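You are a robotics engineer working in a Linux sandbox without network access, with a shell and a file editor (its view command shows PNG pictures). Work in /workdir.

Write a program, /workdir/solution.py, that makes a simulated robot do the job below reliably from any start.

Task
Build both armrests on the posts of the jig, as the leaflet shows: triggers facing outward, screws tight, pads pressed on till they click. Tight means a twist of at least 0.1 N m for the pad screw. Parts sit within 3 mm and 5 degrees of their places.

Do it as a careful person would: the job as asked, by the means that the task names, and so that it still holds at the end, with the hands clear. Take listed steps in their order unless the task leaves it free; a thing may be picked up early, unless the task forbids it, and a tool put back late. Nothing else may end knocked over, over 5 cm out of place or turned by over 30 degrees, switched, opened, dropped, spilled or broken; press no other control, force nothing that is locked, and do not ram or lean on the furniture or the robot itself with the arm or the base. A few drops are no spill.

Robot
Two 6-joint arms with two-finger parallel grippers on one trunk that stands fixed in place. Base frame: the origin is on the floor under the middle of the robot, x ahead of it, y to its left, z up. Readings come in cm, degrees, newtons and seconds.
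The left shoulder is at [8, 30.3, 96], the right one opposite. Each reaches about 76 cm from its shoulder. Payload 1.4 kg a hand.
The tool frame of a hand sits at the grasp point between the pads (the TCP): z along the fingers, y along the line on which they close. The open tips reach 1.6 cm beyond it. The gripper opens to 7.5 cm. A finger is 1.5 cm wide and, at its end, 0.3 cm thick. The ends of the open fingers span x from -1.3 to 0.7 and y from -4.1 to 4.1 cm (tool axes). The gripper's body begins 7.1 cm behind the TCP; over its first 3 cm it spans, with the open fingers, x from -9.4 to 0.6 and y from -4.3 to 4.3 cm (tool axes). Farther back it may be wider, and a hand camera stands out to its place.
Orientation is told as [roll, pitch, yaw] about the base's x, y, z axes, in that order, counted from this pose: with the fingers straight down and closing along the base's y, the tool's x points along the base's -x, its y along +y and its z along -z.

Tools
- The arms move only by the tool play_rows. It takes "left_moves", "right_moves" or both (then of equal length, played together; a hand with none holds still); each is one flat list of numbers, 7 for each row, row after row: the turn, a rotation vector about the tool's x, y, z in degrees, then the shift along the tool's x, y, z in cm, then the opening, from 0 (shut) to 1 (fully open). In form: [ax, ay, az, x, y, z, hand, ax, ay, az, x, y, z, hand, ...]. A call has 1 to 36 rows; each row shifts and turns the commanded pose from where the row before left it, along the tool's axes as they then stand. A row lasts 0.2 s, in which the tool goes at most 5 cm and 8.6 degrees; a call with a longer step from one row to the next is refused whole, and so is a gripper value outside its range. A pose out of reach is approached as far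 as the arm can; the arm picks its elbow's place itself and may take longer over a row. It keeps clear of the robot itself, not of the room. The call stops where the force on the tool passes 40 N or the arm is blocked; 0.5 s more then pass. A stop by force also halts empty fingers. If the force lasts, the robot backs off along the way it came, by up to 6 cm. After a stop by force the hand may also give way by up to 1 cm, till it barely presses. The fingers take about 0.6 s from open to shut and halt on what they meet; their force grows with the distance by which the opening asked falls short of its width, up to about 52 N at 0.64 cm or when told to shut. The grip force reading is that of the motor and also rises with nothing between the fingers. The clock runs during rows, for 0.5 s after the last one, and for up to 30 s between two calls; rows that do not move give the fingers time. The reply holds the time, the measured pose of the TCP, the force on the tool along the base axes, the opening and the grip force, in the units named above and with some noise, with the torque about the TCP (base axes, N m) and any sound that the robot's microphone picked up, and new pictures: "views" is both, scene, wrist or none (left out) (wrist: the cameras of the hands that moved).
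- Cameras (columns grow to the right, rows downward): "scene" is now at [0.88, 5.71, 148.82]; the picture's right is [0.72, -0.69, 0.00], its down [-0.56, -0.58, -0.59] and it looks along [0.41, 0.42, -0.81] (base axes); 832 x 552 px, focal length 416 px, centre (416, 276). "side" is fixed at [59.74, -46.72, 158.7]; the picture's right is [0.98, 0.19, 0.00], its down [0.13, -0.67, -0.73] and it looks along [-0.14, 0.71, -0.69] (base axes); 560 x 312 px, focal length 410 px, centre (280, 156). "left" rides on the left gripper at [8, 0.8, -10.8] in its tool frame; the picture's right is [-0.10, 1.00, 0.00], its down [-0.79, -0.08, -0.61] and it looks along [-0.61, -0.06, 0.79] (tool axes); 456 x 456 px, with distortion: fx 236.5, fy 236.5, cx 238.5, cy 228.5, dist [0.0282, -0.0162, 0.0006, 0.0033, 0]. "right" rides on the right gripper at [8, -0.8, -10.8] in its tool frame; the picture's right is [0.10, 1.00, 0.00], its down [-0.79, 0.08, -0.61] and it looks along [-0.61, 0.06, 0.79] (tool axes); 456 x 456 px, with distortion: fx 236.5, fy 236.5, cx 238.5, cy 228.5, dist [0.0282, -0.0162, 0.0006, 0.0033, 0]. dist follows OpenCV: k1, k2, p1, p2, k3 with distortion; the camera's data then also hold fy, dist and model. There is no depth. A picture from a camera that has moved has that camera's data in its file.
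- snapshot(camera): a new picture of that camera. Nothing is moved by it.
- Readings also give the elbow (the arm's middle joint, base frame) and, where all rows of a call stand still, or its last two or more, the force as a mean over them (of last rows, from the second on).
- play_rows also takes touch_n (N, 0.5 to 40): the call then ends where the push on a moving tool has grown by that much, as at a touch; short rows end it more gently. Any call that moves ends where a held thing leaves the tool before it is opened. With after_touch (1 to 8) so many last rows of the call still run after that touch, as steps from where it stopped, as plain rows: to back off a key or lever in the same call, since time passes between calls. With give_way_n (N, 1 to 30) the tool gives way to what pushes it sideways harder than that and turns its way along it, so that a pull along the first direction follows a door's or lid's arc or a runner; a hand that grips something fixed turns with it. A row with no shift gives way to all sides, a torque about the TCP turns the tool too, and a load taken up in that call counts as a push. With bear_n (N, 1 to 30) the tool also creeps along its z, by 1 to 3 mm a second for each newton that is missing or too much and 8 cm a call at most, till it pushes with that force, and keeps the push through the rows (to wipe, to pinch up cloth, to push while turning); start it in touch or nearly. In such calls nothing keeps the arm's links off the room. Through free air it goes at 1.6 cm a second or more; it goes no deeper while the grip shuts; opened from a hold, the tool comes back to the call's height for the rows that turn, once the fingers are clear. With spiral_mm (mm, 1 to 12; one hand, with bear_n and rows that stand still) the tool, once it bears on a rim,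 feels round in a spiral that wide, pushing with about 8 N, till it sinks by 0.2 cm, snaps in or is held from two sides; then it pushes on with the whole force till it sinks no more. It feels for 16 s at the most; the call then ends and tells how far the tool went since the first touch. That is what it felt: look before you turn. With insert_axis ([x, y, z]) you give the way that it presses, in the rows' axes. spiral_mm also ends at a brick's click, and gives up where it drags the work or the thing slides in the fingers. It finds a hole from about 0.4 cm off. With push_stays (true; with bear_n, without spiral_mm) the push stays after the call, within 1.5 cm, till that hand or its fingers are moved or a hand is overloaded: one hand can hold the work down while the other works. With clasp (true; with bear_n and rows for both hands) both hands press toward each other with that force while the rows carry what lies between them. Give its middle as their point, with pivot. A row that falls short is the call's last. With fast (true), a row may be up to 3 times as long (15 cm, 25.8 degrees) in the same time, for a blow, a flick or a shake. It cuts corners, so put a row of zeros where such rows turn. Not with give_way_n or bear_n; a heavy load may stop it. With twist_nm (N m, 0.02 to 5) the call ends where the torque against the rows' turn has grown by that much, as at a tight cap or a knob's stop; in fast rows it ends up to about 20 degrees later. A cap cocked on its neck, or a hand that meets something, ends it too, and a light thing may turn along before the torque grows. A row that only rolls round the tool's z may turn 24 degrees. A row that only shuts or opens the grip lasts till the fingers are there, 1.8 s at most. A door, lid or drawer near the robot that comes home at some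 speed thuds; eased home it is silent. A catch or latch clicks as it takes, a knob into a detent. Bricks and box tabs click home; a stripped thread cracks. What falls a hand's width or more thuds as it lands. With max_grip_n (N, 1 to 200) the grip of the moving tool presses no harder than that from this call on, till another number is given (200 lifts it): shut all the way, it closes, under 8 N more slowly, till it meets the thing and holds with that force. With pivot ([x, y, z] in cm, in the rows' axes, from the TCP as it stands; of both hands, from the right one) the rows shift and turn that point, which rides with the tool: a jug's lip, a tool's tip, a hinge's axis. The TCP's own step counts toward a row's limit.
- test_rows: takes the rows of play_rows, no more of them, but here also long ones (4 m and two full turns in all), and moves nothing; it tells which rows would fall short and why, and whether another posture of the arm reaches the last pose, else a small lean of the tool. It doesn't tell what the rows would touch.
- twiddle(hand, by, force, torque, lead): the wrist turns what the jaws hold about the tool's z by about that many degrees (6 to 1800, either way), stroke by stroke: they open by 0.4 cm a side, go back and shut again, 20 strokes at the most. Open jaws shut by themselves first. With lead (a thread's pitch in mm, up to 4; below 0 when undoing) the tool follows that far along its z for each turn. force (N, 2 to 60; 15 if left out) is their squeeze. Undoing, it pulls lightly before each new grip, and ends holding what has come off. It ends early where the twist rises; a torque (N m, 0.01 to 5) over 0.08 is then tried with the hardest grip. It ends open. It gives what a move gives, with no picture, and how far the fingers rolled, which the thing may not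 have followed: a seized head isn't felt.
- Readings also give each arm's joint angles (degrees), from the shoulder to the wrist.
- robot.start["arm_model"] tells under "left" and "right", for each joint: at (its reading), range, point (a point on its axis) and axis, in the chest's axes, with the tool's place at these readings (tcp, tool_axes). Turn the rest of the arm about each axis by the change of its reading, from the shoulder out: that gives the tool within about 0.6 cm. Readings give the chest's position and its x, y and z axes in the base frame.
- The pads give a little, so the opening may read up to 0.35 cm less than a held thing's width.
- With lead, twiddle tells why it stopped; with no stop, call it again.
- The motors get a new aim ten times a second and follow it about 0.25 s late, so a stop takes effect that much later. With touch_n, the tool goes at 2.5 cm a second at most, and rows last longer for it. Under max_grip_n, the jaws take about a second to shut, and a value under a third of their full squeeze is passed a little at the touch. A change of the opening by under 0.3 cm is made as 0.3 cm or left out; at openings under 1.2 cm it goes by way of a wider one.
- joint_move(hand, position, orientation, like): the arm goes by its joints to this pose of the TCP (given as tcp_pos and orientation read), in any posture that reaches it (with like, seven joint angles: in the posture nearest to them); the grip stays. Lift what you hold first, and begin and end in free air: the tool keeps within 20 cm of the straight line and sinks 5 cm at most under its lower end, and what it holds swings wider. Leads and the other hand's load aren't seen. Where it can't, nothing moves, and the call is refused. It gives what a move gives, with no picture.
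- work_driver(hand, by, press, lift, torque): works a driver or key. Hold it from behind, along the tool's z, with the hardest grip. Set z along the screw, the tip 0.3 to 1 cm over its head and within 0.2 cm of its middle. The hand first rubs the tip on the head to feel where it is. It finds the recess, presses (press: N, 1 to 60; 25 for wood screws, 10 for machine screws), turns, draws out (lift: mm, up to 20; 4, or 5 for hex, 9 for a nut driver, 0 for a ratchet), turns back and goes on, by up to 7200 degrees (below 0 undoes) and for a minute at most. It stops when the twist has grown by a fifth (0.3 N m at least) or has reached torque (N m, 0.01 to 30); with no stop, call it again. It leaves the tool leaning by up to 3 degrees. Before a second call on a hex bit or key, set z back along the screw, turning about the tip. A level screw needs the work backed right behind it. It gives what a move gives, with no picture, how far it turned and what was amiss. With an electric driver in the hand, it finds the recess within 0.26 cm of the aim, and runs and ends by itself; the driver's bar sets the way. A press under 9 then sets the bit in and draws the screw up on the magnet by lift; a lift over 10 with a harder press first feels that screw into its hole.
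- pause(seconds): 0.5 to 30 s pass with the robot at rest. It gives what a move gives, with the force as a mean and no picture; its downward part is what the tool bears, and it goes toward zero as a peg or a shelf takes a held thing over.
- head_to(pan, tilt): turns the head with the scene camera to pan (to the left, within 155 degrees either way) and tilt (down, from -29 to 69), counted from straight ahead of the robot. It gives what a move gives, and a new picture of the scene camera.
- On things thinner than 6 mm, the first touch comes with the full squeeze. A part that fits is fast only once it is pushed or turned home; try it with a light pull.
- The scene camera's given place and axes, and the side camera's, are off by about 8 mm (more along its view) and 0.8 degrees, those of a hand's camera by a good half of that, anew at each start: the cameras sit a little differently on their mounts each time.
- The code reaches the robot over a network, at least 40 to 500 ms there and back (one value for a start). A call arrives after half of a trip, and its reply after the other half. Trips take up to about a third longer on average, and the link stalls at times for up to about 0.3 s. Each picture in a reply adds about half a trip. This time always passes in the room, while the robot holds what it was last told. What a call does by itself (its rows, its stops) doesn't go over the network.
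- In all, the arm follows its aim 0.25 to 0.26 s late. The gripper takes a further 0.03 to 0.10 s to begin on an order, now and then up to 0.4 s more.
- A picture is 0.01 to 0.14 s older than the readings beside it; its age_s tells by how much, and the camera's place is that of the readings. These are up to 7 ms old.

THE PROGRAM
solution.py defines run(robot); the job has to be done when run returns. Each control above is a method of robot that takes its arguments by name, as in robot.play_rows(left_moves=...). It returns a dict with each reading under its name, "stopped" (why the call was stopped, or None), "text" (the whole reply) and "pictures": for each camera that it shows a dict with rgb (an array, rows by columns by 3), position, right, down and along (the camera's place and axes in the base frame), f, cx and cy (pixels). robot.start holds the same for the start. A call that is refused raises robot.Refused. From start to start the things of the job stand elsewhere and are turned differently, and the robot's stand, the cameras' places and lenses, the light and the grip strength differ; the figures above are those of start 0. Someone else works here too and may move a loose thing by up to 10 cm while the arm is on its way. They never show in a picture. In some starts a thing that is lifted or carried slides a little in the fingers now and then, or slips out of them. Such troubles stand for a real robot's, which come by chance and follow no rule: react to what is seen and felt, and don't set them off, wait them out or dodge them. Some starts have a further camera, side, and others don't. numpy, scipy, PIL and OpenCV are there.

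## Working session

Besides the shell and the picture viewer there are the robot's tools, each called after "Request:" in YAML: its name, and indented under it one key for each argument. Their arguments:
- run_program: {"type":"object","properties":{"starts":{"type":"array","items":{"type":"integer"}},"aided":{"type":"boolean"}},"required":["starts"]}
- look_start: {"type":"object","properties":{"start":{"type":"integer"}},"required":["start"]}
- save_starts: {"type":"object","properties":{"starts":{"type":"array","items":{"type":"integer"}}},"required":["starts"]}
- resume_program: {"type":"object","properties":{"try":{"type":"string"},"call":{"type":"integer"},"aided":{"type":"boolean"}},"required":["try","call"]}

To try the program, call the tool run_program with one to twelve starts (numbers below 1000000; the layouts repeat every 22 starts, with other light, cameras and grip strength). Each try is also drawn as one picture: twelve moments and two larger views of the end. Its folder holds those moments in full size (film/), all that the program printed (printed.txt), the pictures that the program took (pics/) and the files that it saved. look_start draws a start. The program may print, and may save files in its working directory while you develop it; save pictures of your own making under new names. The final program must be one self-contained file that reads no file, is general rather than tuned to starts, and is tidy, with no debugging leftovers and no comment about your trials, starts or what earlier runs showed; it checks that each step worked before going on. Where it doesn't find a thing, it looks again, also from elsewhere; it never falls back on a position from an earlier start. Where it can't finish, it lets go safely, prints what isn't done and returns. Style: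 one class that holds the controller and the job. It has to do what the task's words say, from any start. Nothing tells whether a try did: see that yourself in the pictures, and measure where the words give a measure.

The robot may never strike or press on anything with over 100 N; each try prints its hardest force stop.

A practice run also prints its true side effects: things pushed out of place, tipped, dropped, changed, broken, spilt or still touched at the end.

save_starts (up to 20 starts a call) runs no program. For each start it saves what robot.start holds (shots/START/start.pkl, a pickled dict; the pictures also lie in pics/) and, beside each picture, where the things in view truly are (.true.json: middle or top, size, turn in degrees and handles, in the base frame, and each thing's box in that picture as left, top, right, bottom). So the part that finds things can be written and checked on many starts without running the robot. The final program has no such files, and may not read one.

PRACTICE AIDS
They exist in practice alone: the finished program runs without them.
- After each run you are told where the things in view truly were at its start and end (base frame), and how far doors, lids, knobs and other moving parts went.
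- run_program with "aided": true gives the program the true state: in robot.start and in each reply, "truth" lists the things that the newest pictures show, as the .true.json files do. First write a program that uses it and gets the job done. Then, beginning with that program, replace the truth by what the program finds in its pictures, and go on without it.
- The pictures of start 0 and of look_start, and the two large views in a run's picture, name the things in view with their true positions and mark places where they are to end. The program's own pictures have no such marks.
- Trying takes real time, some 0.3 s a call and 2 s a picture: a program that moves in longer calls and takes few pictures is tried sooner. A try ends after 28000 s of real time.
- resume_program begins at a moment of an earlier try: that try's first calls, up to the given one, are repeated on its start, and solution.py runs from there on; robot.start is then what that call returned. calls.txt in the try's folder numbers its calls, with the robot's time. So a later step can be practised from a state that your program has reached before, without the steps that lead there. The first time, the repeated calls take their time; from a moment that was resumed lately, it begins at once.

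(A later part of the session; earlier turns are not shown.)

```bash
cd /workdir && cat src/f_job.py | sed -n 330,650p
```

```text
    def seat_pad(self, arm, seat):
        """Hook the pad's pocket over one corner of the plate, draw it against the plate's end and side, and level it."""
        def askew(side, end, roll, pitch, across, along, height=0):
            return (seat.host.pose @ seat.offset @ shift(-1.9 * side, 7 * end, 1.1 + height) @ rot(Y, side * roll) @ rot(X, -end * pitch)
                    @ shift(side * (1.9 + across), end * (along - 7)) @ inv(arm.grip))

        self.approach(arm, seat)
        corners = sorted(itertools.product((1, -1), repeat=2), key=lambda signs: -joint_room(inverse(arm, askew(*signs, 6, 2.5, 0, 0, 0.9))))
        for side, end in corners:
            point, axes = self.tip(arm), (seat.host.pose @ seat.offset)[:3, :3] * [side, end, 1]
            self.line(arm, askew(side, end, 6, 2.5, 0.3, 0.3, 0.9))
            self.settle(arm, askew(side, end, 6, 2.5, 0.3, 0.3), point, 0.6, 1.1, 0.08, 4, 0.6)
            for pose, force in (((6, 2.5, 0.3, 0.3), [0, 0, -3]), ((6, 2.5, 0.3, 0), [0, -3, -2.5]), ((6, 0, 0.3, 0), [0, -2.5, -3]),
                                ((6, 0, 0, 0), [-4, 0, -3]), ((0, 0, 0, 0, -0.5), [-3, 0, -5]), ((0, 0, 0, 0, -0.9), [0, 0, -6])):
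                self.lean(arm, askew(side, end, *pose), point, axes @ force)
            self.lean(arm, self.tool(arm), point, [0, 0, -1], 2)
            self.measure(arm)
            self.note('pad', self.misfit(arm.held, seat))
            if (self.misfit(arm.held, seat) < [0.5, 0.55]).all():
                return
            self.line(arm, self.over(arm, seat, seat.part.entry + 0.8), learn=0)
            self.check_grip(arm)
            self.measure(arm)
        raise Trouble('the pad does not go onto its plate')

    def press_home(self, pad):
        """Press on the middle of a pad with shut fingers, harder each time, till it clicks."""
        top, options = apply(pad.pose, [0, 0, PAD_HEIGHT]), []
        tools = np.array([pinch(*top, heading, tilt) for heading in range(-80, 81, 10) for tilt in range(0, 61, 4)])
        for arm in self.arms.values():
            for tool, cost in zip(tools, self.grasp_costs(arm, pad, tools, 0, 2.5)):
                if np.isfinite(cost):
                    q = inverse(arm, tool)
                    way = apply(tool, FINGER_ENDS) - link_poses(arm, q)[2][:3, 3]
                    force = np.r_[way[:2] / max(-way[2], norm(way[:2]) / 0.4), -1]
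                    options.append((cost + 30 * abs(self.lead(arm, q, (FINGER_ENDS, force))).max(), arm, tool, force))
        if not options:
            raise Trouble('no hand reaches the top of the pad')
        cost, arm, tool, force = min(options, key=first)
        self.note('press', cost, arm.name, inverse(arm, tool), force)
        self.park(self.other(arm))
        self.travel(arm, shift(z=2.5) @ tool)
        self.jaws(arm, 0, 20)
        self.line(arm, shift(z=-0.2) @ tool, learn=0)
        for newtons in (18, 22, 26, 30, 34, 38):
            self.bear(arm, inverse(arm, tool), FINGER_ENDS, 5)
            self.lean(arm, tool, FINGER_ENDS, newtons * force, 4, 2)
            self.note('  pressed', newtons, apply(self.tool(arm), FINGER_ENDS) - apply(tool, FINGER_ENDS), self.reply[arm.name + '_wrist_force'])
            self.lean(arm, tool, FINGER_ENDS, [0, 0, -3], 3, 0)
            if self.heard('snap'):
                break
        self.line(arm, shift(z=2.5) @ tool, learn=0)
        if not self.heard('snap'):
            raise Trouble('the pad did not click')

    def heard(self, word):
        return any(word in sound for sound in self.sounds)

    def insert(self, arm, seat, grasp):
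        """Put the held part into its seat and let go of it; if it does not rest there as it should, take it again."""
        thing, self.sounds = arm.held, []
        for attempt in range(3):
            if attempt:
                thing.pose = flat(*thing.pose[:2, 3], yaw_of(thing.pose), max(thing.pose[2, 3], (seat.host.pose @ seat.offset)[2, 3] + grasp.release))
                self.pick(arm, thing, grasp)
            if thing.kind == 'pad':
                self.seat_pad(arm, seat)
            else:
                self.enter(arm, seat, grasp.release)
            if thing.kind == 'column':
                self.slide_down(arm, seat)
            elif thing.kind == 'plate':
                self.hover(arm, seat, 0.35, highest=0.13, lowest=-0.13, looks=6)
            elif thing.kind == 'screw':
                self.note('unrelaxed', self.miss(arm, seat), apply(inv(seat.host.pose @ seat.offset) @ self.tool(arm), FINGER[:, :3])[:, 2].min())
                self.check_swing(arm, seat)
            self.note('down', self.miss(arm, seat))
            self.release(arm, [0, 0, 3.5])
            if thing.kind == 'screw':
                self.unsure = arm, thing
            if self.unsure or self.seated(arm, thing, seat):
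                return
        self.forget(thing)
        raise Trouble('the %s does not stay in its seat' % thing.kind)

    def check_swing(self, arm, seat):
        """A screw that has swung round in the fingers draws the hand aside. It is taken out along its length, or it would lever the plate."""
        self.relax(arm)
        aside = seat.host.pose[:3, :2] @ self.miss(arm, seat)[:2]
        if norm(aside) > 0.4:
            self.line(arm, shift(*0.4 * unit(aside) + [0, 0, 0.9]) @ self.tool(arm), learn=0)
            raise Trouble('the screw has swung round in the fingers')

    def check_seat(self):
        """Look whether the part that is in doubt rests in its seat."""
        arm, thing = self.unsure
        thing.seat.post.parts.pop(thing.seat.name, None)
        thing.loose = True
        self.park(self.other(arm))
        if thing.kind == 'screw':
            self.check_screw(thing, thing.seat)
        elif not self.seated(arm, thing, thing.seat, (1, 2), 0.15):
            self.forget(thing)
        self.unsure = None

    def check_screw(self, screw, seat):
        """Look down into a plate. A screw that stands in its hole counts as mounted, and one that has toppled is taken back to the table."""
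        plate, place, findings = seat.post.parts['plate'], seat.host.pose @ seat.offset, []
        self.things = [thing for thing in self.things if thing is not screw and not astray(thing)]
        for _ in range(6):
            view = self.look_down(apply(place, [0, 0, 0.5]), 16, 0.98)
            if view is None:
                raise Trouble('there is no way to look into the plate')
            plate.pose = plate.usual
            self.align(view)
            share = self.follow_plate([view], plate)
            if share > 0.42:
                findings.append(stray_screw(view, plate, np.copysign(3.6, (inv(plate.pose) @ place)[1, 3])))
            self.note('SCREW', share, findings and (round(findings[-1][0], 3), findings[-1][2]), view.arm.name, unit(world(view.camera)[:3, 3] - place[:3, 3])[2], pictures=[(view, [plate, body('screw', findings[-1][1] if findings and findings[-1][0] > 0.035 else place @ shift(z=0.68))])])
            if len(findings) == 3 or len(findings) == 1 and findings[0][0] < 0.022 and not findings[0][2]:
                break
            self.look_elsewhere(view, place[:3, 3])
        if not findings:
            for name in ('plate', *holes(seat.post)):
                self.forget(seat.post.parts.pop(name, screw))
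            return
        strength, pose, _ = sorted(findings, key=first)[len(findings) // 2]
        if strength > 0.033:
            stray = body('screw', pose)
            stray.loose = stray.sure = True
            self.things.append(stray)
            move = self.choose_move(stray, [seat], False)
            if move is None:
                raise Trouble('no hand gets at the screw in the plate')
            self.note('RETRIEVE', move.arm.name, move.cost, bool(move.grasp.twists), inverse(move.arm, pose @ move.grasp.approach))
            self.pick(move.arm, stray, move.grasp)
            self.put_down(move.arm, move.target)
        elif np.mean([empty for _, _, empty in findings]) > 0.5:
            self.forget(screw)
        else:
            self.things.append(screw)
            self.count_in(screw, seat, place)

    def count_in(self, thing, seat, pose):
        thing.pose = thing.usual = pose @ shift(z=seat.part.stand)
        thing.loose, seat.post.parts[seat.name] = False, thing

    def seated(self, arm, thing, seat, looks=(0, 1, 2), caution=0):
        """Whether a part is seen to rest in its seat, and so counts as mounted. In doubt, the hand's camera looks again from elsewhere."""
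        part, let_go, place = seat.part, thing.pose, seat.host.pose @ seat.offset
        for look in looks:
            if look:
                options, rays = self.viewpoints(arm, top_of(thing), part.distance - 4, part.distance + 6)
                if len(options):
                    self.travel(arm, options[np.argmax(unit(rays)[:, 2] + self.random.uniform(0, 0.4, len(options)))], hold=3)
            views, results = self.views(arm, self.other(arm)), []
            for guess, roam in ((place, 0), (let_go, 0), (let_go, 2)):
                results.append(self.inspect(thing, views, guess, roam))
                share, thing.pose = max(results, key=first)
                beside, over = self.misfit(thing, seat)
                self.note('INSERTED', thing.kind, share, self.misfit(thing, seat))
                if share > caution + (0.45 if thing.kind in SHINY else 0.6) and beside < part.play and over < 0.4:
                    found = to_step(inv(place) @ thing.pose) * [1, 1, 0, 0, 0, 1] * (thing.kind in ('trigger', 'plate'))
                    self.count_in(thing, seat, place @ from_step(found))
                    return True
        return False

    def misfit(self, thing, seat):
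        """How far the marks of a part lie beside their places at the most, and how far over them."""
        marks = PARTS[thing.kind].marks
        misses = apply(inv(seat.host.pose) @ thing.pose, marks) - apply(seat.offset, marks)
        return np.array([norm(misses[:, :2]).max(), misses[:, 2].max()])

    def inspect(self, thing, views, guess, roam):
        """How much of a part's outline is seen where it has come to rest on the jig, and its pose. It is sought near a guess."""
        part = loosened(thing.kind, guess, [0.3, 0.3, 0.5, 4, 4, 4], guess @ shift(*PARTS[thing.kind].middle))
        fixed = [t for t in self.things if not t.loose and t.kind in ('jig', 'column', 'trigger', 'plate') and t is not thing]
        others = [part] + [t for t in self.things if t is not thing]
        if roam:
            search([(view, part) for view in views], others, [part.parent], roam, 24)
        results = fit([(view, item) for item in [part] + fixed for view in views], others, (5, 4, 3, 2, 2), 3).reshape(-1, len(views), 2)
        self.note('inspected', results[0], part.parent.step, np.array([overall(r) for r in results[1:]]), pictures=[(view, [part]) for view in views])
        return overall(results[0]), world(part)

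    def seats(self, kind, post, hole=0):
        """The poses in which a part may go onto a post; hole tells a screw's place along the column's top."""
        height, yaws = SEATS[kind]
        if kind == 'column':
            host, offsets = self.jig, [shift(0, 7 * post.side, height) @ rot(Z, 90 * post.side)]
        else:
            host = {**post.plan, **post.parts}['plate' if kind == 'pad' else 'column']
            height -= post.driven.get(hole, 0)
            offsets = [shift(1.35 * (kind == 'trigger'), hole, height) @ rot(Z, yaw) for yaw in yaws]
        return [Record(post=post, name=hole or kind, part=PARTS[kind], host=host, offset=offset) for offset in offsets]

    def open_seats(self, kind):
        """The seats that a part of this kind may take next. Of a post's screws the far one comes first, so no hand passes over one."""
        seats = []
        for post in self.posts:
            for name in [name for name in (holes(post) if kind == 'screw' else [kind]) if name not in post.parts][:1]:
                seats += self.seats(kind, post, name if kind == 'screw' else 0)
        return seats

    # ------------------------------------------------------------ the driver

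    def draw_driver(self, places):
        """Take the driver from its holder, with the arm and the grasp that reach all places; each is a list of poses that would serve."""
        grasps = GRASPS['driver']

        def costs(arm):
            return self.put_costs(arm, self.driver, [self.driver.pose], grasps, 7.5)[0] + sum(
                self.put_costs(arm, self.driver, poses, grasps, 2.5).min(0) for poses in places)

        cost, arm, grasp = min(((cost, arm, grasp.pose) for arm in self.arms.values() for cost, grasp in zip(costs(arm), grasps)), key=first)
        if not np.isfinite(cost):
            raise Trouble('no grasp of the driver reaches all places')
        self.park(self.other(arm))
        arm.opening = FULL_OPENING
        view = self.go_and_look(arm, self.driver.pose @ grasp @ shift(z=-6))
        foot = body('block', self.holder.pose, sigma=[0.6, 0.6, 0.05, 0.1, 0.1, 2])
        pair = [body('driver', DRIVER_STOWED, foot), body('holder', np.eye(4), foot)]
        results = fit([(view, item) for item in pair], pair, (6, 4, 3, 2, 2), 10)
        self.note('driver', cost, results, foot.step, view.hand.step, pictures=[(view, pair[::-1])])
        if results[0, 1] < 0.5:
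            raise Trouble('the driver is not in its holder')
        self.driver.pose, self.holder.pose = map(world, pair)
        self.holder.usual = self.holder.pose
        self.trust(arm, view.hand)
        goal = self.driver.pose @ grasp
        self.line(arm, goal)
        self.settle(arm, goal, FINGERTIPS, -0.15, 0.15, 0.08)
        self.jaws(arm, 0)
        start, arm.aim = self.tool(arm), arm.read.copy()
        arm.held, arm.grip, arm.grip_width = self.driver, inv(start) @ self.driver.pose, grasps[0].width
        self.note('gripped', to_step(inv(goal) @ start), arm.width)
        self.check_grip(arm)
        for rise in range(1, 9):
            self.line(arm, shift(z=rise) @ start, learn=0)
            self.note('  drawn', rise, to_step(inv(self.holder.pose) @ self.driver.pose), self.reply[arm.name + '_wrist_force'])
            if self.tool(arm)[2, 3] < start[2, 3] + rise - 2.5:
                raise Trouble('the driver sticks in its holder')
        return arm

    def set_bit(self, arm, seat):
        """Put the bit into a screw's recess."""
        self.approach(arm, seat)
        for aside in self.feel_about(arm, seat):
            self.hover(arm, seat, seat.part.mouth, aside, lowest=0.2)
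            height = self.miss(arm, seat)[2]
            self.probe(arm, self.tip(arm), height - seat.part.stand + 0.15, height - seat.part.entry - 0.1)
            self.measure(arm)
            miss = self.miss(arm, seat)
            self.note('bit', miss)
            if norm(miss[:2] - aside) < 0.17 and miss[2] < seat.part.mouth - 0.16:
                return
            self.hoist(arm, self.tip(arm), seat.part.entry + 0.5 - miss[2])
        raise Trouble('the bit does not find the screw')

    def run_screw(self, arm, seat):
        """Press the driver on till its clutch clicks; returns whether the screw is tight."""
        start, height = self.tool(arm), self.miss(arm, seat)[2]
        force, most, heights, twists, self.sounds = 11.0, 15.0, [], [], []
        self.bear(arm, inverse(arm, start), self.tip(arm), 6)
        for _ in range(30):
            q = inverse(arm, shift(z=max(self.miss(arm, seat)[2] - height, -1.4)) @ start)
            while self.bear(arm, q, self.tip(arm), force)['stopped'] and force > 8:
                force = most = force - 0.75
            reply = self.call('pause', seconds=2)
            heights.append(self.miss(arm, seat)[2])
            twists.append(reply[arm.name + '_moment'][2])
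            self.note('  run', force, self.miss(arm, seat), twists[-1], reply[arm.name + '_wrist_force'])
            if self.heard('click') or norm(self.miss(arm, seat)[:2]) > 0.8 or len(heights) > 8 and heights[-9] - heights[-1] < 0.04:
                break
            if len(heights) > 1 and heights[-2] - heights[-1] < 0.08:
                force = min(force + 0.75, most)
        twisted = self.heard('click') or np.mean(twists[-3:]) - np.percentile(twists, 10) > 0.22
        self.bear(arm, q, self.tip(arm), 3)
        # The twist that is left in the bit wedges it in the recess.
        centre = apply(self.tool(arm), self.tip(arm))
        unwound = shift(*centre) @ rot(Z, 8) @ shift(*-centre) @ self.tool(arm)
        self.line(arm, unwound, learn=0, push=(self.tip(arm), [0, 0, -3]))
        self.measure(arm)
        miss = self.miss(arm, seat)
        self.note('run', twisted, miss, self.reply[arm.name + '_moment'])
        seated = norm(miss[:2]) < 0.45
        if seated:
            seat.post.driven[seat.name] = np.clip(seat.part.stand - miss[2] + seat.post.driven.get(seat.name, 0), 0, 0.75)
        for turn in (0, 5, -5, 10):
            self.line(arm, shift(z=3.5) @ shift(*centre) @ rot(Z, turn) @ shift(*-centre) @ unwound, learn=0)
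            self.note('  out', self.miss(arm, seat))
            if self.miss(arm, seat)[2] > miss[2] + 1.2:
                return twisted and seated and seat.post.driven[seat.name] > 0.42
        raise Trouble('the bit sticks in the screw')

    def slide_down(self, arm, seat):
        """Let the held part slide down its guide till it stops."""
        for _ in range(12):
            height = self.miss(arm, seat)[2]
            self.line(arm, self.over(arm, seat, max(height - 1, -0.2)), step=0.3, learn=0.3 * (height > 1), push=(self.tip(arm), [0, 0, -0.5]))
            self.note('  slid', self.miss(arm, seat), self.reply[arm.name + '_wrist_force'])
            if self.miss(arm, seat)[2] > height - 0.05:
                return

    def stow_driver(self, arm):
        seat = Record(part=PARTS['driver'], host=self.holder, offset=DRIVER_STOWED)
        self.enter(arm, seat)
        self.slide_down(arm, seat)
        self.note('stowed', self.miss(arm, seat))
        arm.held = None
        self.jaws(arm, FULL_OPENING)
        self.line(arm, self.tool(arm) @ shift(z=-6), learn=0)
        self.driver.pose = self.holder.pose @ DRIVER_STOWED
```

```bash
cd /workdir && cat src/g_main.py; cat full.py; cat mk.py; cat x1.py
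```

```text
    # ------------------------------------------------------------ the job

    def lacking(self, kind):
        """How many parts of a kind are still to be mounted."""
        return PARTS[kind].count - sum(part.kind == kind for post in self.posts for part in post.parts.values())

    def take_inventory(self):
        """Find all loose parts; a screw may also lie in a plate."""
        self.survey()
        for kind in ('column', 'pad', 'plate', 'trigger', 'spring'):
            self.locate(kind, self.lacking(kind))
        if not self.locate('screw', self.lacking('screw'), sweep=False):
            riders = 0
            for plate in self.loose('plate'):
                view, plate = self.look_at(plate)
                riders += bool(plate and self.rider(view, plate))
            if not self.locate('screw', self.lacking('screw') - riders):
                self.survey()
                if not self.locate('screw', self.lacking('screw') - riders, sweep=False):
                    self.doubtful = self.loose('plate')
        self.things = [thing for thing in self.things if thing.sure or not thing.loose]
        self.counted = True

    def rider(self, view, plate):
        """The end of a plate near which a screw lies in it, or 0."""
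        short = sum(thing.sure for thing in self.loose('screw')) < self.lacking('screw')
        strength, place = clutter(view, plate, [thing for thing in self.things if thing is not plate])
        self.note('clutter', strength, place, short, pictures=[(view, [plate])])
        likely = strength > 0.14 or plate in self.doubtful if short else strength > 0.22 and plate.tries < 3
        return np.copysign(1, place) if likely and plate.tries < 5 else 0

    def gather(self, step):
        """Bring one of those parts of later steps into the open that the growing armrests would put out of reach; returns whether there was one."""
        for thing in [thing for thing in self.things if thing.loose and thing.sure and thing.tries < 5]:
            before = STEPS[:STEPS.index(thing.kind)]
            if step in before and norm(thing.pose[:2, 3] - self.jig.pose[:2, 3]) < 28:
                present = self.things
                self.things = [other for other in present if not (other.loose and other.kind in before)] + [
                    part for post in self.posts for kind, part in post.plan.items() if kind in before]
                later = self.ease_of_pick(thing)
                self.things = present
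                if later > 1.3 and later >= self.ease_of_pick(thing) + 0.3:
                    self.note('GATHER', thing.kind, thing.pose[:2, 3], later)
                    self.carry(*self.look_at(thing), False)
                    return True
        return False

    def carry(self, view, thing, direct=True):
        """Take a part that a view has just shown one move nearer to its seat."""
        if thing is None:
            raise Trouble('a part is no longer where it was')
        thing.tries += 1
        end = self.rider(view, thing) if thing.kind == 'plate' and direct else 0
        move = self.choose_move(thing, self.open_seats(thing.kind), direct and not end)
        if move is None:
            remote = from_shoulder(apply(thing.pose, box_beads(BOXES[thing.kind])[:, :3])).min() > 62
            (self.drag if remote and thing.kind in FOOTPRINTS else self.rake)(thing)
            return
        self.note('MOVE', thing.kind, thing.pose[:2, 3], move.arm.name, move.cost, move.seat and (move.seat.post.side, move.seat.name), bool(move.grasp.twists), inverse(move.arm, thing.pose @ move.grasp.approach), inverse(move.arm, move.target @ move.grasp.pose))
        self.pick(move.arm, thing, move.grasp)
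        if move.seat:
            self.insert(move.arm, move.seat, move.grasp)
            return
        if end:
            self.doubtful = [plate for plate in self.doubtful if plate is not thing]
            self.tip_out(move.arm, end, move.target[:3, 3])
        self.put_down(move.arm, move.target)
        if end:
            self.survey()
            self.locate('screw', self.lacking('screw'), sweep=False)

    def free_hands(self):
        """Draw the hands back from whatever they are near, and put away what they hold."""
        for arm in self.arms.values():
            for _ in range(5):
                if self.clearance(arm, self.joints(arm), partner=False) < 1:
                    higher = inverse(arm, shift(z=2) @ self.tool(arm))
                    self.drive(arm, [higher if joint_room(higher) > 0 else self.joints(arm) - [0, 2, 0, 0, 0, 0]], learn=0)
        for arm in self.arms.values():
            if arm.held and arm.width < 0.25:
                self.lose(arm)
            elif arm.held is self.driver is not None:
                self.stow_driver(arm)
            elif arm.held:
                self.park(self.other(arm))
                self.set_aside(arm)

    def mount(self, kind):
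        for post in self.posts:
            for part in post.parts.values():
                part.pose = part.usual
        if not self.gather(kind):
            self.carry(*self.find(kind))

    def press_pad(self, post):
        self.press_home(post.parts['pad'])
        post.tight.add('pad')

    def tighten(self):
        """Drive home all screws that are not yet tight."""
        screws = [(post, hole) for post in self.posts for hole in holes(post) if hole not in post.tight]
        arm = self.draw_driver([[seat.host.pose @ seat.offset for seat in self.seats('bit', *screw)] for screw in screws])
        for post, hole in screws:
            self.unsure = arm, post.parts[hole]
            for _ in range(3):
                seats = self.seats('bit', post, hole)
                seat = seats[self.best_pose(arm, [seat.host.pose @ seat.offset for seat in seats], seats[0].part.entry + 1.5)]
                self.set_bit(arm, seat)
                if self.run_screw(arm, seat):
                    post.tight.add(hole)
                    self.note('TIGHT', post.side, hole)
                    break
            else:
                raise Trouble('a screw does not come tight')
        self.unsure = None
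        self.stow_driver(arm)

    def to_do(self):
        """What is left of the job, in the leaflet's order: for each step its name and the action that takes it further."""
        if not self.posts:
            return [('find the jig and build the armrests', self.set_up)]
        steps = [('see whether a part is in its seat', self.check_seat)] * bool(self.unsure)
        steps += [('find the parts', self.take_inventory)] * (not self.counted)
        for kind in STEPS:
            if kind == 'pad':
                steps += [('tighten the screws', self.tighten)] * any(set(holes(post)) - post.tight for post in self.posts)
                steps += [('press a pad home', partial(self.press_pad, post)) for post in self.posts if 'pad' in set(post.parts) - post.tight]
            if self.open_seats(kind):
                steps.append(('mount a %s' % kind, partial(self.mount, kind)))
        return steps + [('take the hands clear', partial(self.park, *self.arms.values()))] * any(map(self.astir, self.arms.values()))

    def progress(self):
        return sum(len(post.parts) + len(post.tight) for post in self.posts)

    def build(self):
        """Work through the steps; after a setback, tidy up, look at the bench anew and go on."""
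        best, idle, upset = 0, 0, False
        while self.to_do() and idle < 24 and self.setbacks < 9:
            name, action = self.to_do()[0]
            try:
                if upset and self.posts:
                    self.free_hands()
                upset = False
                action()
            except (Trouble, ValueError, self.robot.Refused) as trouble:
                print('Setback while trying to %s: %s' % (name, trouble))
                self.note('TROUBLE', trouble)
                self.setbacks, self.counted, upset = self.setbacks + 1, False, True
            self.checkpoint('%04d' % self.n)
            idle += 1
            if self.progress() > best:
                best, idle, self.setbacks = self.progress(), 0, 0

    def run(self):
        try:
            self.build()
        finally:
            left = [name for name, _ in self.to_do()]
            if left:
                self.let_go()
            print('Not done: %s.' % '; '.join(left) if left else 'Both armrests are built.')

    def let_go(self):
        """Put away what the hands hold and take them clear; failing that, open them where they are."""
        for _ in range(2):
            try:
                self.free_hands()
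                self.park(*self.arms.values())
                return
            except (Trouble, self.robot.Refused) as trouble:
                print('Setback while letting go: %s' % trouble)
from devb import *
import json
def run(robot):
    state=None
    if robot.start['time_s']>1:
        state=json.load(open('/workdir/resume.json'))
        if isinstance(state,list): state=min(state,key=lambda f:abs(pickle.load(open(f,'rb')).get('when',0)-robot.start['time_s']))
    D=Dev(robot,state)
    try:
        exp=json.load(open('/workdir/dev.json')).get('exp')
        if exp: exec(open('/workdir/'+exp).read(),{**globals(),'D':D})
        else: D.build()
        D.note('DONE' if not D.to_do() else 'GAVEUP')
    except Halt: D.note('HALTED')
    except Exception: D.note('FAILED',traceback.format_exc()[-700:])
    finally: D.save()
"""Builds final.py from src/, without the development notes."""
import ast,glob,re
src=''.join(open(f).read() for f in sorted(glob.glob('/workdir/src/*.py')))
tree=ast.parse(src);lines=src.split('\n');drop=set()
for n in ast.walk(tree):
    if isinstance(n,ast.Expr) and isinstance(n.value,ast.Call) and isinstance(n.value.func,ast.Attribute) and n.value.func.attr in('note','checkpoint'):
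        drop|=set(range(n.lineno-1,n.end_lineno))
body='\n'.join(l for k,l in enumerate(lines) if k not in drop).rstrip('\n')
head='''"""Builds both armrests on the posts of the jig.

The head camera finds the jig and the parts, and pictures of the jig calibrate the arms and their cameras. One hand
brings each part to its seat while the cameras of both hands watch it. The electric driver tightens the screws till its
clutch clicks, and the pads are pressed on till they snap home.
"""
'''
out=head+body+'\n\n\ndef run(robot):\n    ArmrestBuilder(robot).run()\n'
compile(out,'final.py','exec');open('/workdir/final.py','w').write(out);print(len(out.split('\n')),'lines')
screws=[(post,hole) for post in D.posts for hole in holes(post)]
arm=D.draw_driver([[seat.host.pose@seat.offset for seat in D.seats('bit',*s)] for s in screws])
post,hole=screws[0];seats=D.seats('bit',post,hole);seat=seats[D.best_pose(arm,[s.host.pose@s.offset for s in seats],2.4)]
D.travel(arm,D.over(arm,seat,5))
q=inverse(arm,D.over(arm,seat,5));aim=q-arm.offset+D.lead(arm,q);D.note('X lead',D.lead(arm,q),arm.friction)
def watch(tag,r):
    out=[(arm.read-aim)[1:5]]
    for s in (0.5,0.57,0.64,0.71):
        D.call('pause',seconds=s);out.append((arm.read-aim)[1:5])
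    D.note('X',tag,'B' if r['stopped'] else '-',*[o for o in out])
W=np.array([0,0,0,1,1,1.])
for rep in range(2):
    watch('plain',D.play(arm,[aim]))
    watch('tremor',D.play(arm,[aim+(-1)**k*s*W for k,s in enumerate(TREMOR)]))
    watch('plain',D.play(arm,[aim]))
    watch('half',D.play(arm,[aim+(-1)**k*s*W/2 for k,s in enumerate(TREMOR)]))
    watch('plain',D.play(arm,[aim]))
    watch('slow',D.play(arm,[aim+(-1)**k*s*W for k,s in enumerate(TREMOR[:6:1]) for _ in range(2)]+[aim]*2))
```

```bash
cd /workdir && grep -n "FRICTION\|STIFFNESS\|TREMOR\|BACKLASH\|WRIST =" src/a_geo.py src/b*.py; grep -n "driver" src/b2_models.py src/b1_shapes.py | head -20; cat t109.py; ls runs | tail -20; grep -h "X " runs/093*/printed.txt | head -20; cat resume.json; cat devb.py
```

```text
src/a_geo.py:89:STIFFNESS = np.radians([80, 80, 80, 10, 10, 10])
src/a_geo.py:92:BACKLASH = np.array([0.14, 0.02, 0, 0, 0.01, 0.05])
src/a_geo.py:103:FRICTION_PLAY = np.array([0.22, 0.1, 0.28, 0.35, 0.3, 0.3])
src/a_geo.py:104:FRICTION_BY_REACH = np.array([0, 0.016, 0, 0, 0, 0])
src/a_geo.py:105:WRIST = np.arange(6) > 2
src/a_geo.py:106:TREMOR = [1.0, 0.9, 0.8, 0.65, 0.5, 0.4, 0, 0]
src/b2_models.py:75:    'driver': [piece(prism(-2.1, 2.1, -2.09, 2.09, 11.4, 22, 0.59, 0.56)), piece(rod(0, 0, 8.77, 9.58, 0.68, 1.45), disc(0, 0, 11.4, 1.45)),
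src/b1_shapes.py:14:    'driver': [(-2.1, 2.1, -2.1, 2.1, 11.4, 22), (-3, 1.4, -1.4, 1.4, 8.6, 11.4), (-0.3, 0.3, -0.3, 0.3, 0, 8.6)],
src/b1_shapes.py:113:    'driver': facts(1, [0, 0, 15], [[0, 0, 0], [0, 0, 4]], 6.5, 6.1, aim=0.1, turn=3, weight=4.0, squeeze=200, distance=26),
src/b1_shapes.py:155:    'driver': [grasp(pinch(0, 0, 11.7, 0, t), 4.2) for t in np.arange(56, 89, 2.0)],
from t102 import *
for run in sys.argv[1:]:
    D=load(sorted(glob.glob('runs/%s/state_0*.pkl'%run))[-1]);P={};best=[];fb=None
    for n,(c,k,d,A) in enumerate(stream(run)):
        if n==0:
            for h in D.arms:
                r,p,y=d[h+'_orientation'];P[h]=shift(*d[h+'_tcp_pos'])@rot(Z,y)@rot(Y,p)@rot(X,r)@FINGERS_DOWN
            continue
        for h,arm in D.arms.items():
            if c=='play_rows' and h+'_moves' in k and h in P:
                rows=np.reshape(k[h+'_moves'],(-1,7));P0=P[h]
                for r in rows: P[h]=P[h]@from_step(np.r_[r[3:6],r[:3]])
                q=inverse(arm.nominal,P[h]);R=forward(arm.nominal,A[h]['read']);lag=norm((P[h]-R)[:3,3]);ang=norm(to_step(inv(R)@P[h])[3:])
                line='%d %s lag %.1f cm %.1f deg %s belief-true %s moved %.1f'%(n,A[h]['held'],lag,ang,q-A[h]['read'],A[h]['aim']-q,norm((P0-P[h])[:3,3]))
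                if d['stopped'] or 'out of reach' in d['text']:
                    fb=line+' '+str(d['stopped'])[:60]+' of %d'%len(rows);del P[h];print('  STOP',h,fb)
                else: best.append((lag,line))
    print(run,*['\n   '+l for _,l in sorted(best,key=first)[-2:]],'\n   drv',max([b for b in best if 'driver' in b[1]]+[(0,'')],key=first)[1],flush=True)
091_start120
091_start121
091_start122
091_start123
091_start124
091_start125
091_start126
092_start127
092_start128
092_start129
092_start130
092_start131
092_start132
092_start133
092_start134
092_start135
092_start136
092_start137
092_start138
093_start129
"/workdir/runs/092_start129/state_0677.pkl"
import pickle,sys,glob,os,traceback,time
SRC=''.join(open(f).read() for f in sorted(glob.glob('/workdir/src/*.py')))
open('/tmp/SRC.py','w').write(SRC)
exec(compile(SRC,'/tmp/SRC.py','exec'))
np.set_printoptions(precision=2,suppress=True,linewidth=220)
KIND={'arm column':'column','height trigger':'trigger','trigger spring':'spring','pad plate':'plate','pad screw':'screw','arm pad':'pad','electric cross screwdriver':'driver'}
def overlay(view,items,others=None,box=None,sc=2,gam=.75):
    rgb=np.clip(view.rgb,0,255)
    if box is None: box=(0,0,rgb.shape[1],rgb.shape[0])
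    x0,y0,x1,y1=box
    im=cv2.warpAffine(rgb,np.array([[sc,0,-x0*sc],[0,sc,-y0*sc]],float),(int((x1-x0)*sc),int((y1-y0)*sc)),flags=cv2.INTER_CUBIC)
    im=(255*(np.clip(im[...,::-1],0,255)/255.)**gam).astype(np.uint8).copy()
    for it in items:
        p,n,uv,_=outline_points(view,it,items if others is None else others)
        for u,nn in zip((uv-[x0,y0])*sc,n): cv2.circle(im,tuple(int(x) for x in np.round(u*16)),10,(255,255,0),-1,cv2.LINE_AA,4)
    return im
def around(view,p,half): 
    u=project(view,np.array(p,float));return (u[0]-half,u[1]-half,u[0]+half,u[1]+half)
def fmt(a):
    if isinstance(a,np.ndarray): return '['+' '.join('%.2f'%x if abs(x)<10 else '%.0f'%x for x in a.ravel())+']'
    return '%.2f'%a if isinstance(a,(float,np.floating)) else str(a)
def readlog(run,only=None):
    L=[]
    with open('runs/%s/log.pkl'%run,'rb') as f:
        while f.peek(1):
            e=pickle.load(f);L+=e if isinstance(e,list) else [e]
    return L
import json
class Halt(Exception): pass
class R0: start={}
class Dev(ArmrestBuilder):
    troubles=0
    def __init__(s,robot,state=None):
        s.log=[('start',{},dict(robot.start),{})];s.marks=[];s.out=open('notes.txt','w',buffering=1);s.t0=time.time()
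        if state is None: s.n=0;super().__init__(robot)
        else: vars(s).update(pickle.load(open(state,'rb')));s.sounds=[];s.robot=robot;s.reply=robot.start;s.log*=s.n+1;[vars(a).setdefault('lens',make_view(pickle.load(open('/workdir/shots/14/start.pkl','rb'))['pictures'][a.name],None,[])) for a in s.arms.values()];[vars(a).setdefault('friction',np.ones(6)) for a in s.arms.values()];[vars(p).setdefault('driven',{}) for p in s.posts];vars(s).setdefault('last_seen',np.zeros(3));vars(s).setdefault('mislaid',set());vars(s).setdefault('vain_looks',[]);vars(s).setdefault('unsure',None)
    def checkpoint(s,tag):
        if s.counted and not os.path.exists('state_inventory.pkl') and tag!='inventory': s.checkpoint('inventory')
        if not os.path.exists('state_setup.pkl') and tag!='setup': s.checkpoint('setup')
        s.when=s.reply['time_s'];s.truths(tag)
        pickle.dump({k:v for k,v in vars(s).items() if k not in('robot','log','marks','out','t0','reply','troubles')},open('state_%s.pkl'%tag,'wb'));s.note('CHECKPOINT',tag,'t=%.0f real=%.0f'%(s.reply['time_s'],time.time()-s.t0))
    def note(s,*a,pictures=()):
        print(s.n,*map(fmt,a),file=s.out);s.troubles+=a[0]=='TROUBLE'
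        for k,(v,items) in enumerate(pictures):
            it=[i for i in items if i.kind not in('jig','finger')][-1] if any(i.kind not in('jig','finger') for i in items) else items[0]
            c=apply(world(it),PARTS[it.kind].marks[0] if it.kind in PARTS else [0,0,0]);half=dict(pad=170,plate=130,column=130,driver=90,trigger=70).get(it.kind,48)
            cv2.imwrite('o%03d_%s_%d.jpg'%(s.n,a[0].split()[0],k),overlay(v,items,box=around(v,c,half),sc=230/half,gam=.7),[1,92])
    def call(s,control,**k):
        if s.robot is not R0:
            lim=json.load(open('/workdir/dev.json'))
            if time.time()-s.t0>lim['real'] or s.troubles>lim['troubles']: raise Halt('dev limit')
        d=super().call(control,**k);s.n+=1
        s.flush()
        s.log.append((control,k,dict(d),{h:dict(q=s.joints(a),aim=a.aim.copy(),read=a.read.copy(),slack=a.slack.copy(),width=a.width,mount=a.mount,held=a.held and a.held.kind,grip=a.grip,base=a.base,offset=a.offset) for h,a in s.arms.items()}))
        if d.get('truth') and d.get('pictures'): s.seen_truth={(t['name'],tuple(t['centre'])):t for t in d['truth'] if t['name'] in KIND}
        extra=[l for l in d['text'].split('\n') if 'sound' in l.lower() or 'click' in l.lower() or 'heard' in l.lower()]
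        if d.get('stopped') or extra: s.note('!! stopped',d.get('stopped'),extra)
        return d
    def play(s,arm,aims,**k):
        d=super().play(arm,aims,**k);s.log[-1][3][arm.name]['aim']=arm.aim.copy();return d
    def truths(s,tag):
        T=[t for t in getattr(s,'seen_truth',{}).values()]
        s.note('  truth',' '.join('%s(%.1f %.1f %.1f y%s t%s)'%(KIND[t['name']][:3],*t['centre'],t.get('yaw') and int(t['yaw']),t.get('tilt')) for t in T if t['centre'][2]>79.5 and KIND[t['name']]!='driver' or t.get('tilt',0)>4 and KIND[t['name']]!='screw'))
    def mark(s,*tag): s.marks.append((len(s.log)-1,*tag))
    def flush(s):
        if hasattr(s.robot,'play_rows'):
            with open('log.pkl','ab') as f:
                for e in s.log: pickle.dump(e,f)
            s.log=[]
    def save(s): s.flush();s.note('END t=%.0f real=%.0f cpu=%.0f'%(s.reply['time_s'],time.time()-s.t0,time.process_time()))
    def tell(s,kind,near,cam='scene'):
        d=s.call('snapshot',camera=cam)
        T=[t for t in d.get('truth',[]) if KIND.get(t['name'])==kind and norm(np.array(t['centre'][:2])-near[:2])<9]
        s.note('TRUTH',kind,[(t['centre'],t.get('yaw'),t.get('tilt'),{k:v for k,v in t.items() if k not in('name','centre','size','yaw','tilt','foot_top_z')}) for t in T]);return T
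```

```bash
cd /workdir && cat runs/093_start129/notes.txt | cut -c1-260 | tail -30; timeout 200 python3 t109.py 092_start129 | cut -c1-220 | sed -n '1,14p;$p'
```

```text
684   drawn 1 [-0.04 0.01 1.71 0.02 0.05 0.04] [0.7, 0.6, -2.4]
685   drawn 2 [0.16 -0.04 3.01 -0.08 -0.71 0.21] [-3.6, -1.0, -4.4]
686 !! stopped stopped in row 8 (right hand): the arm was blocked; the commanded pose is now the measured one []
687 !! stopped stopped in row 1 (right hand): the arm was blocked; the commanded pose is now the measured one []
687   drawn 3 [-0.03 -0.02 3.59 -0.09 0.13 0.12] [1.5, 0.8, -3.0]
688   drawn 4 [0.14 -0.06 5.01 0.02 -0.74 -0.01] [-4.9, -0.6, -5.1]
689 !! stopped stopped in row 8 (right hand): the arm was blocked; the commanded pose is now the measured one []
690 !! stopped stopped in row 2 (right hand): the arm was blocked; the commanded pose is now the measured one []
690   drawn 5 [-0.14 -0.05 5.20 -0.03 0.29 -0.04] [0.2, 0.2, -1.7]
691   drawn 6 [0.88 0.03 7.67 0.22 -1.81 -0.25] [2.5, 0.0, -3.7]
692 !! stopped stopped in row 8 (right hand): the arm was blocked; the commanded pose is now the measured one []
693 !! stopped stopped in row 2 (right hand): the arm was blocked; the commanded pose is now the measured one []
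693   drawn 7 [-0.51 -0.02 7.46 -0.12 0.97 0.38] [-0.8, -0.2, -1.6]
694   drawn 8 [1.88 0.24 11 0.93 -4.92 -0.27] [-4.4, -2.0, -4.6]
694 SLOW right [66 -7.83 98] [59 3.84 104]
695 X lead [-0.00 -1.69 -1.24 -4.24 0.12 0.02] [1.40 1.40 1.40 1.00 1.00 1.00]
700 X plain - [1.77 1.85 3.59 0.25] [1.80 1.43 3.76 0.26] [1.81 1.43 3.76 0.26] [1.80 1.42 3.76 0.26] [1.84 1.36 3.78 0.26]
705 X tremor - [2.01 1.05 4.06 0.12] [2.01 1.05 4.06 0.12] [2.03 1.03 4.07 0.12] [2.04 1.02 4.09 0.12] [2.04 1.03 4.09 0.12]
710 X plain - [2.04 1.03 4.09 0.12] [2.05 1.02 4.08 0.12] [2.08 1.03 4.07 0.12] [2.08 1.03 4.07 0.12] [2.08 1.03 4.07 0.12]
715 X half - [2.17 0.85 4.11 0.11] [2.18 0.85 4.10 0.11] [2.20 0.84 4.09 0.11] [2.20 0.84 4.09 0.11] [2.20 0.84 4.09 0.11]
720 X plain - [2.20 0.84 4.09 0.11] [2.20 0.84 4.09 0.11] [2.20 0.84 4.09 0.11] [2.20 0.85 4.09 0.11] [2.20 0.85 4.09 0.11]
725 X slow - [2.33 0.50 4.22 0.16] [2.34 0.49 4.21 0.16] [2.34 0.49 4.21 0.16] [2.34 0.49 4.21 0.16] [2.34 0.49 4.21 0.16]
730 X plain - [2.34 0.49 4.21 0.16] [2.39 0.40 4.25 0.16] [2.39 0.40 4.25 0.16] [2.39 0.40 4.25 0.16] [2.39 0.40 4.24 0.16]
735 X tremor - [2.48 0.92 3.97 0.25] [2.47 0.92 3.98 0.24] [2.44 0.99 3.95 0.24] [2.44 1.00 3.96 0.24] [2.44 1.01 3.95 0.24]
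740 X plain - [2.45 1.01 3.95 0.24] [2.46 1.02 3.95 0.24] [2.48 1.02 3.97 0.23] [2.47 1.03 3.98 0.23] [2.44 1.11 3.93 0.23]
745 X half - [2.31 0.46 4.36 0.06] [2.31 0.46 4.36 0.06] [2.33 0.41 4.36 0.06] [2.33 0.41 4.36 0.06] [2.36 0.35 4.39 0.09]
750 X plain - [2.35 0.34 4.38 0.05] [2.36 0.34 4.38 0.05] [2.37 0.32 4.37 0.05] [2.38 0.30 4.35 0.05] [2.38 0.31 4.33 0.06]
755 X slow - [2.50 1.00 4.14 -0.06] [2.50 1.01 4.14 -0.06] [2.50 1.01 4.14 -0.06] [2.50 1.01 4.14 -0.06] [2.51 1.01 4.14 -0.06]
755 GAVEUP
755 END t=2278 real=138 cpu=3
  STOP right 682 driver lag 5.4 cm 7.6 deg [-0.02 -2.32 -1.93 -3.37  0.31  0.15] belief-true [ 0.02  2.32  1.93  3.37 -0.31 -0.15] moved 5.5 stopped in row 10 (right hand): the arm was blocked; the com of 10
092_start129 
   1035 None lag 9.7 cm 14.2 deg [-0.78  7.11  2.84  4.24 -0.26 -0.25] belief-true [ 0.87  0.65  0.87 -0.53  0.74  0.15] moved 7.2 
   1038 None lag 11.3 cm 16.3 deg [-0.75  8.11  4.05  4.1  -0.11 -0.15] belief-true [ 0.85  0.66  0.85 -0.53  0.73  0.17] moved 9.1 
   drv 
   drv 
```

```bash
cd /workdir && cp -r src src_v15 && cat > /tmp/p.py <<'E'
from ed import *
sub('src/c_motion.py','''            if self.play(arm, [slack_aim])['stopped']:
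                learn = 0
''','''            # The command then starts anew from where the arm stood, and the wrist sinks till it is led again.
            load = self.lead(arm, last, push) * WRIST
            arm.aim, arm.load = arm.read + 0.87 * load * ((last - self.joints(arm)) * load > 0.4 * load ** 2), load
            aim = np.where(WRIST, last - arm.offset + load, arm.read)
            if self.play(arm, [aim + (-1) ** k * size * shaken for k, size in enumerate([0.75] + TREMOR)])['stopped']:
                learn = 0
''')
between('src/f_job.py','''    def slide_down(self, arm, seat):''','''        arm.held = None
        self.jaws(arm, FULL_OPENING)''','''    def slide_down(self, arm, seat):
        """Let the held part slide down its guide till it stops; returns how far it then is over its seat."""
        height, stalls = self.miss(arm, seat)[2], 0
        for _ in range(15):
            self.line(arm, self.over(arm, seat, max(height - 1, -0.2)), step=0.3, learn=0.3 * (height > 1), push=(self.tip(arm), [0, 0, -0.5]))
            self.note('  slid', self.miss(arm, seat), self.reply[arm.name + '_wrist_force'])
            before, height = height, self.miss(arm, seat)[2]
            stalls = stalls + 1 if height > before - 0.05 else 0
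            if stalls > 2 * (height > 1):
                break
        return height

    def stow_driver(self, arm):
        seat = Record(part=PARTS['driver'], host=self.holder, offset=DRIVER_STOWED)
        for attempt in range(3):
            if attempt:
                self.line(arm, self.over(arm, seat, seat.part.entry + 1.5), learn=0)
            self.enter(arm, seat)
            if self.slide_down(arm, seat) < 1.5:
                break
        self.note('stowed', self.miss(arm, seat))
''')
E
python3 /tmp/p.py; cat ed.py; tail -32 src/f_job.py
```

```text
def sub(p,a,b):
    p='/workdir/src/'+p;s=open(p).read();assert a in s,(p,a);open(p,'w').write(s.replace(a,b))
def between(p,a,b,new):
    p='/workdir/src/'+p;s=open(p).read();i=s.index(a);j=s.index(b,i) if b else len(s);open(p,'w').write(s[:i]+new+s[j:])
        self.line(arm, unwound, learn=0, push=(self.tip(arm), [0, 0, -3]))
        self.measure(arm)
        miss = self.miss(arm, seat)
        self.note('run', twisted, miss, self.reply[arm.name + '_moment'])
        seated = norm(miss[:2]) < 0.45
        if seated:
            seat.post.driven[seat.name] = np.clip(seat.part.stand - miss[2] + seat.post.driven.get(seat.name, 0), 0, 0.75)
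        for turn in (0, 5, -5, 10):
            self.line(arm, shift(z=3.5) @ shift(*centre) @ rot(Z, turn) @ shift(*-centre) @ unwound, learn=0)
            self.note('  out', self.miss(arm, seat))
            if self.miss(arm, seat)[2] > miss[2] + 1.2:
                return twisted and seated and seat.post.driven[seat.name] > 0.42
        raise Trouble('the bit sticks in the screw')

    def slide_down(self, arm, seat):
        """Let the held part slide down its guide till it stops."""
        for _ in range(12):
            height = self.miss(arm, seat)[2]
            self.line(arm, self.over(arm, seat, max(height - 1, -0.2)), step=0.3, learn=0.3 * (height > 1), push=(self.tip(arm), [0, 0, -0.5]))
            self.note('  slid', self.miss(arm, seat), self.reply[arm.name + '_wrist_force'])
            if self.miss(arm, seat)[2] > height - 0.05:
                return

    def stow_driver(self, arm):
        seat = Record(part=PARTS['driver'], host=self.holder, offset=DRIVER_STOWED)
        self.enter(arm, seat)
        self.slide_down(arm, seat)
        self.note('stowed', self.miss(arm, seat))
        arm.held = None
        self.jaws(arm, FULL_OPENING)
        self.line(arm, self.tool(arm) @ shift(z=-6), learn=0)
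        self.driver.pose = self.holder.pose @ DRIVER_STOWEDTraceback (most recent call last):
  File "/tmp/p.py", line 2, in <module>
    sub('src/c_motion.py','''            if self.play(arm, [slack_aim])['stopped']:
    ~~~^^^^^^^^^^^^^^^^^^^^^^^^^^^^^^^^^^^^^^^^^^^^^^^^^^^^^^^^^^^^^^^^^^^^^^^^^^^^
                    learn = 0
                    ^^^^^^^^^
    ...<5 lines>...
                    learn = 0
                    ^^^^^^^^^
    ''')
    ^^^^
  File "/workdir/ed.py", line 2, in sub
    p='/workdir/src/'+p;s=open(p).read();assert a in s,(p,a);open(p,'w').write(s.replace(a,b))
                          ~~~~^^^
FileNotFoundError: [Errno 2] No such file or directory: '/workdir/src/src/c_motion.py'
```

```bash
cd /workdir && sed -i "s#'src/#'#g" /tmp/p.py && PYTHONPATH=/workdir python3 /tmp/p.py && python3 - <<'E'
from ed import *
sub('f_job.py','''        arm.held = None
        self.jaws(arm, FULL_OPENING)
        self.line(arm, self.tool(arm) @ shift(z=-6), learn=0)
        self.driver.pose = self.holder.pose @ DRIVER_STOWED''','''        arm.held, self.driver.pose = None, self.holder.pose @ DRIVER_STOWED
        self.jaws(arm, FULL_OPENING)
        self.line(arm, self.tool(arm) @ shift(z=-6), learn=0)''')
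E
tail -28 src/f_job.py; echo '{"real":6000,"troubles":8,"exp":0}' > dev.json; python3 mk.py && python3 lint.py; cat solution.py
```

```text
            if self.miss(arm, seat)[2] > miss[2] + 1.2:
                return twisted and seated and seat.post.driven[seat.name] > 0.42
        raise Trouble('the bit sticks in the screw')

    def slide_down(self, arm, seat):
        """Let the held part slide down its guide till it stops; returns how far it then is over its seat."""
        height, stalls = self.miss(arm, seat)[2], 0
        for _ in range(15):
            self.line(arm, self.over(arm, seat, max(height - 1, -0.2)), step=0.3, learn=0.3 * (height > 1), push=(self.tip(arm), [0, 0, -0.5]))
            self.note('  slid', self.miss(arm, seat), self.reply[arm.name + '_wrist_force'])
            before, height = height, self.miss(arm, seat)[2]
            stalls = stalls + 1 if height > before - 0.05 else 0
            if stalls > 2 * (height > 1):
                break
        return height

    def stow_driver(self, arm):
        seat = Record(part=PARTS['driver'], host=self.holder, offset=DRIVER_STOWED)
        for attempt in range(3):
            if attempt:
                self.line(arm, self.over(arm, seat, seat.part.entry + 1.5), learn=0)
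            self.enter(arm, seat)
            if self.slide_down(arm, seat) < 1.5:
                break
        self.note('stowed', self.miss(arm, seat))
        arm.held, self.driver.pose = None, self.holder.pose @ DRIVER_STOWED
        self.jaws(arm, FULL_OPENING)
        self.line(arm, self.tool(arm) @ shift(z=-6), learn=0)
2769 lines
attrs never read ['boxes']
longest 151
import sys;sys.path.insert(0,'/workdir')
from full import run
```

Request:
resume_program:
  try: "092_start129"
  call: 677
  aided: true

```text
start 129: the program ran to its end; ended at 2631 s after 235 calls; force stops 0; side effects: none; picture: runs/094_start129/film.png
truly, at the start (base frame, cm): arm column middle [49.5, 39.4, 78.2], turned -4.0 degrees; height trigger middle [34.6, 22.5, 74.8], turned 14.0 degrees; trigger spring middle [48.1, -6.7, 74.9], turned 94.0 degrees; pad plate middle [61.2, 22.3, 74.5], turned -94.0 degrees; arm column middle [66.5, 2.7, 78.2], turned -164.0 degrees; height trigger middle [33.0, -0.1, 74.8], turned 43.0 degrees; trigger spring middle [53.7, -45.3, 74.9], turned 122.0 degrees; pad plate middle [48.3, -27.9, 74.5], turned -95.0 degrees; pad screw middle [42.8, 7.9, 74.4], turned 46.0 degrees; pad screw middle [57.1, -20.2, 74.4], turned -56.0 degrees; arm pad middle [64.6, 39.9, 75.4], turned 11.0 degrees; pad screw middle [36.8, -14.0, 74.4], turned -141.0 degrees; pad screw middle [38.6, 18.4, 74.4], turned 140.0 degrees; arm pad middle [49.7, -36.8, 75.4], turned 90.0 degrees; electric cross screwdriver middle [70.0, -18.8, 89.9], turned -90.0 degrees; way bar (green end pushed in: it drives in; red: o middle [69.5, -18.8, 84.8], slid to 0.5 (shut -0.5, open 0.5)
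truly, at the end (base frame, cm): arm column middle [55.6, 4.0, 81.7], turned 90.0 degrees; height trigger middle [55.6, 5.3, 85.1], turned 89.0 degrees; trigger spring middle [55.6, 3.9, 85.8], turned 60.0 degrees; pad plate middle [55.5, 3.8, 86.4], turned -90.0 degrees; arm column middle [55.6, -10.0, 81.7], turned -90.0 degrees; height trigger middle [55.5, -11.4, 85.1], turned -90.0 degrees; trigger spring middle [55.5, -10.1, 85.8], turned -131.0 degrees; pad plate middle [55.5, -10.1, 86.4], turned -90.0 degrees; arm pad middle [64.6, 39.9, 75.4], turned 11.0 degrees; arm pad middle [49.7, -36.8, 75.4], turned 90.0 degrees; electric cross screwdriver middle [70.0, -18.6, 89.9], turned -89.0 degrees; way bar (green end pushed in: it drives in; red: o middle [69.5, -18.7, 84.8], slid to 0.5 (shut -0.5, open 0.5); cross screwdriver middle [70.0, -27.3, 84.1], turned -90.0 degrees; electric cross screwdriver shaft middle [70.1, -18.8, 79.5], turned to -9678.6 degrees (shut 0.0, open 360.0); leaflet middle [84.7, 3.7, 87.3], turned -87.0 degrees; edge strip middle [54.1, -49.0, 74.4], turned -90.0 degrees
truly, parts that move: way bar (green end pushed in: it drives in; red: o slides from -5 (shut) to 5 (open) mm: 5 at the start, 5 to 5 on the way, 5 at the end; electric cross screwdriver shaft turns from 0 (shut) to 360 (open) degrees: 0 at the start, -9679.2 to 0.8 on the way, -9678.6 at the end
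```

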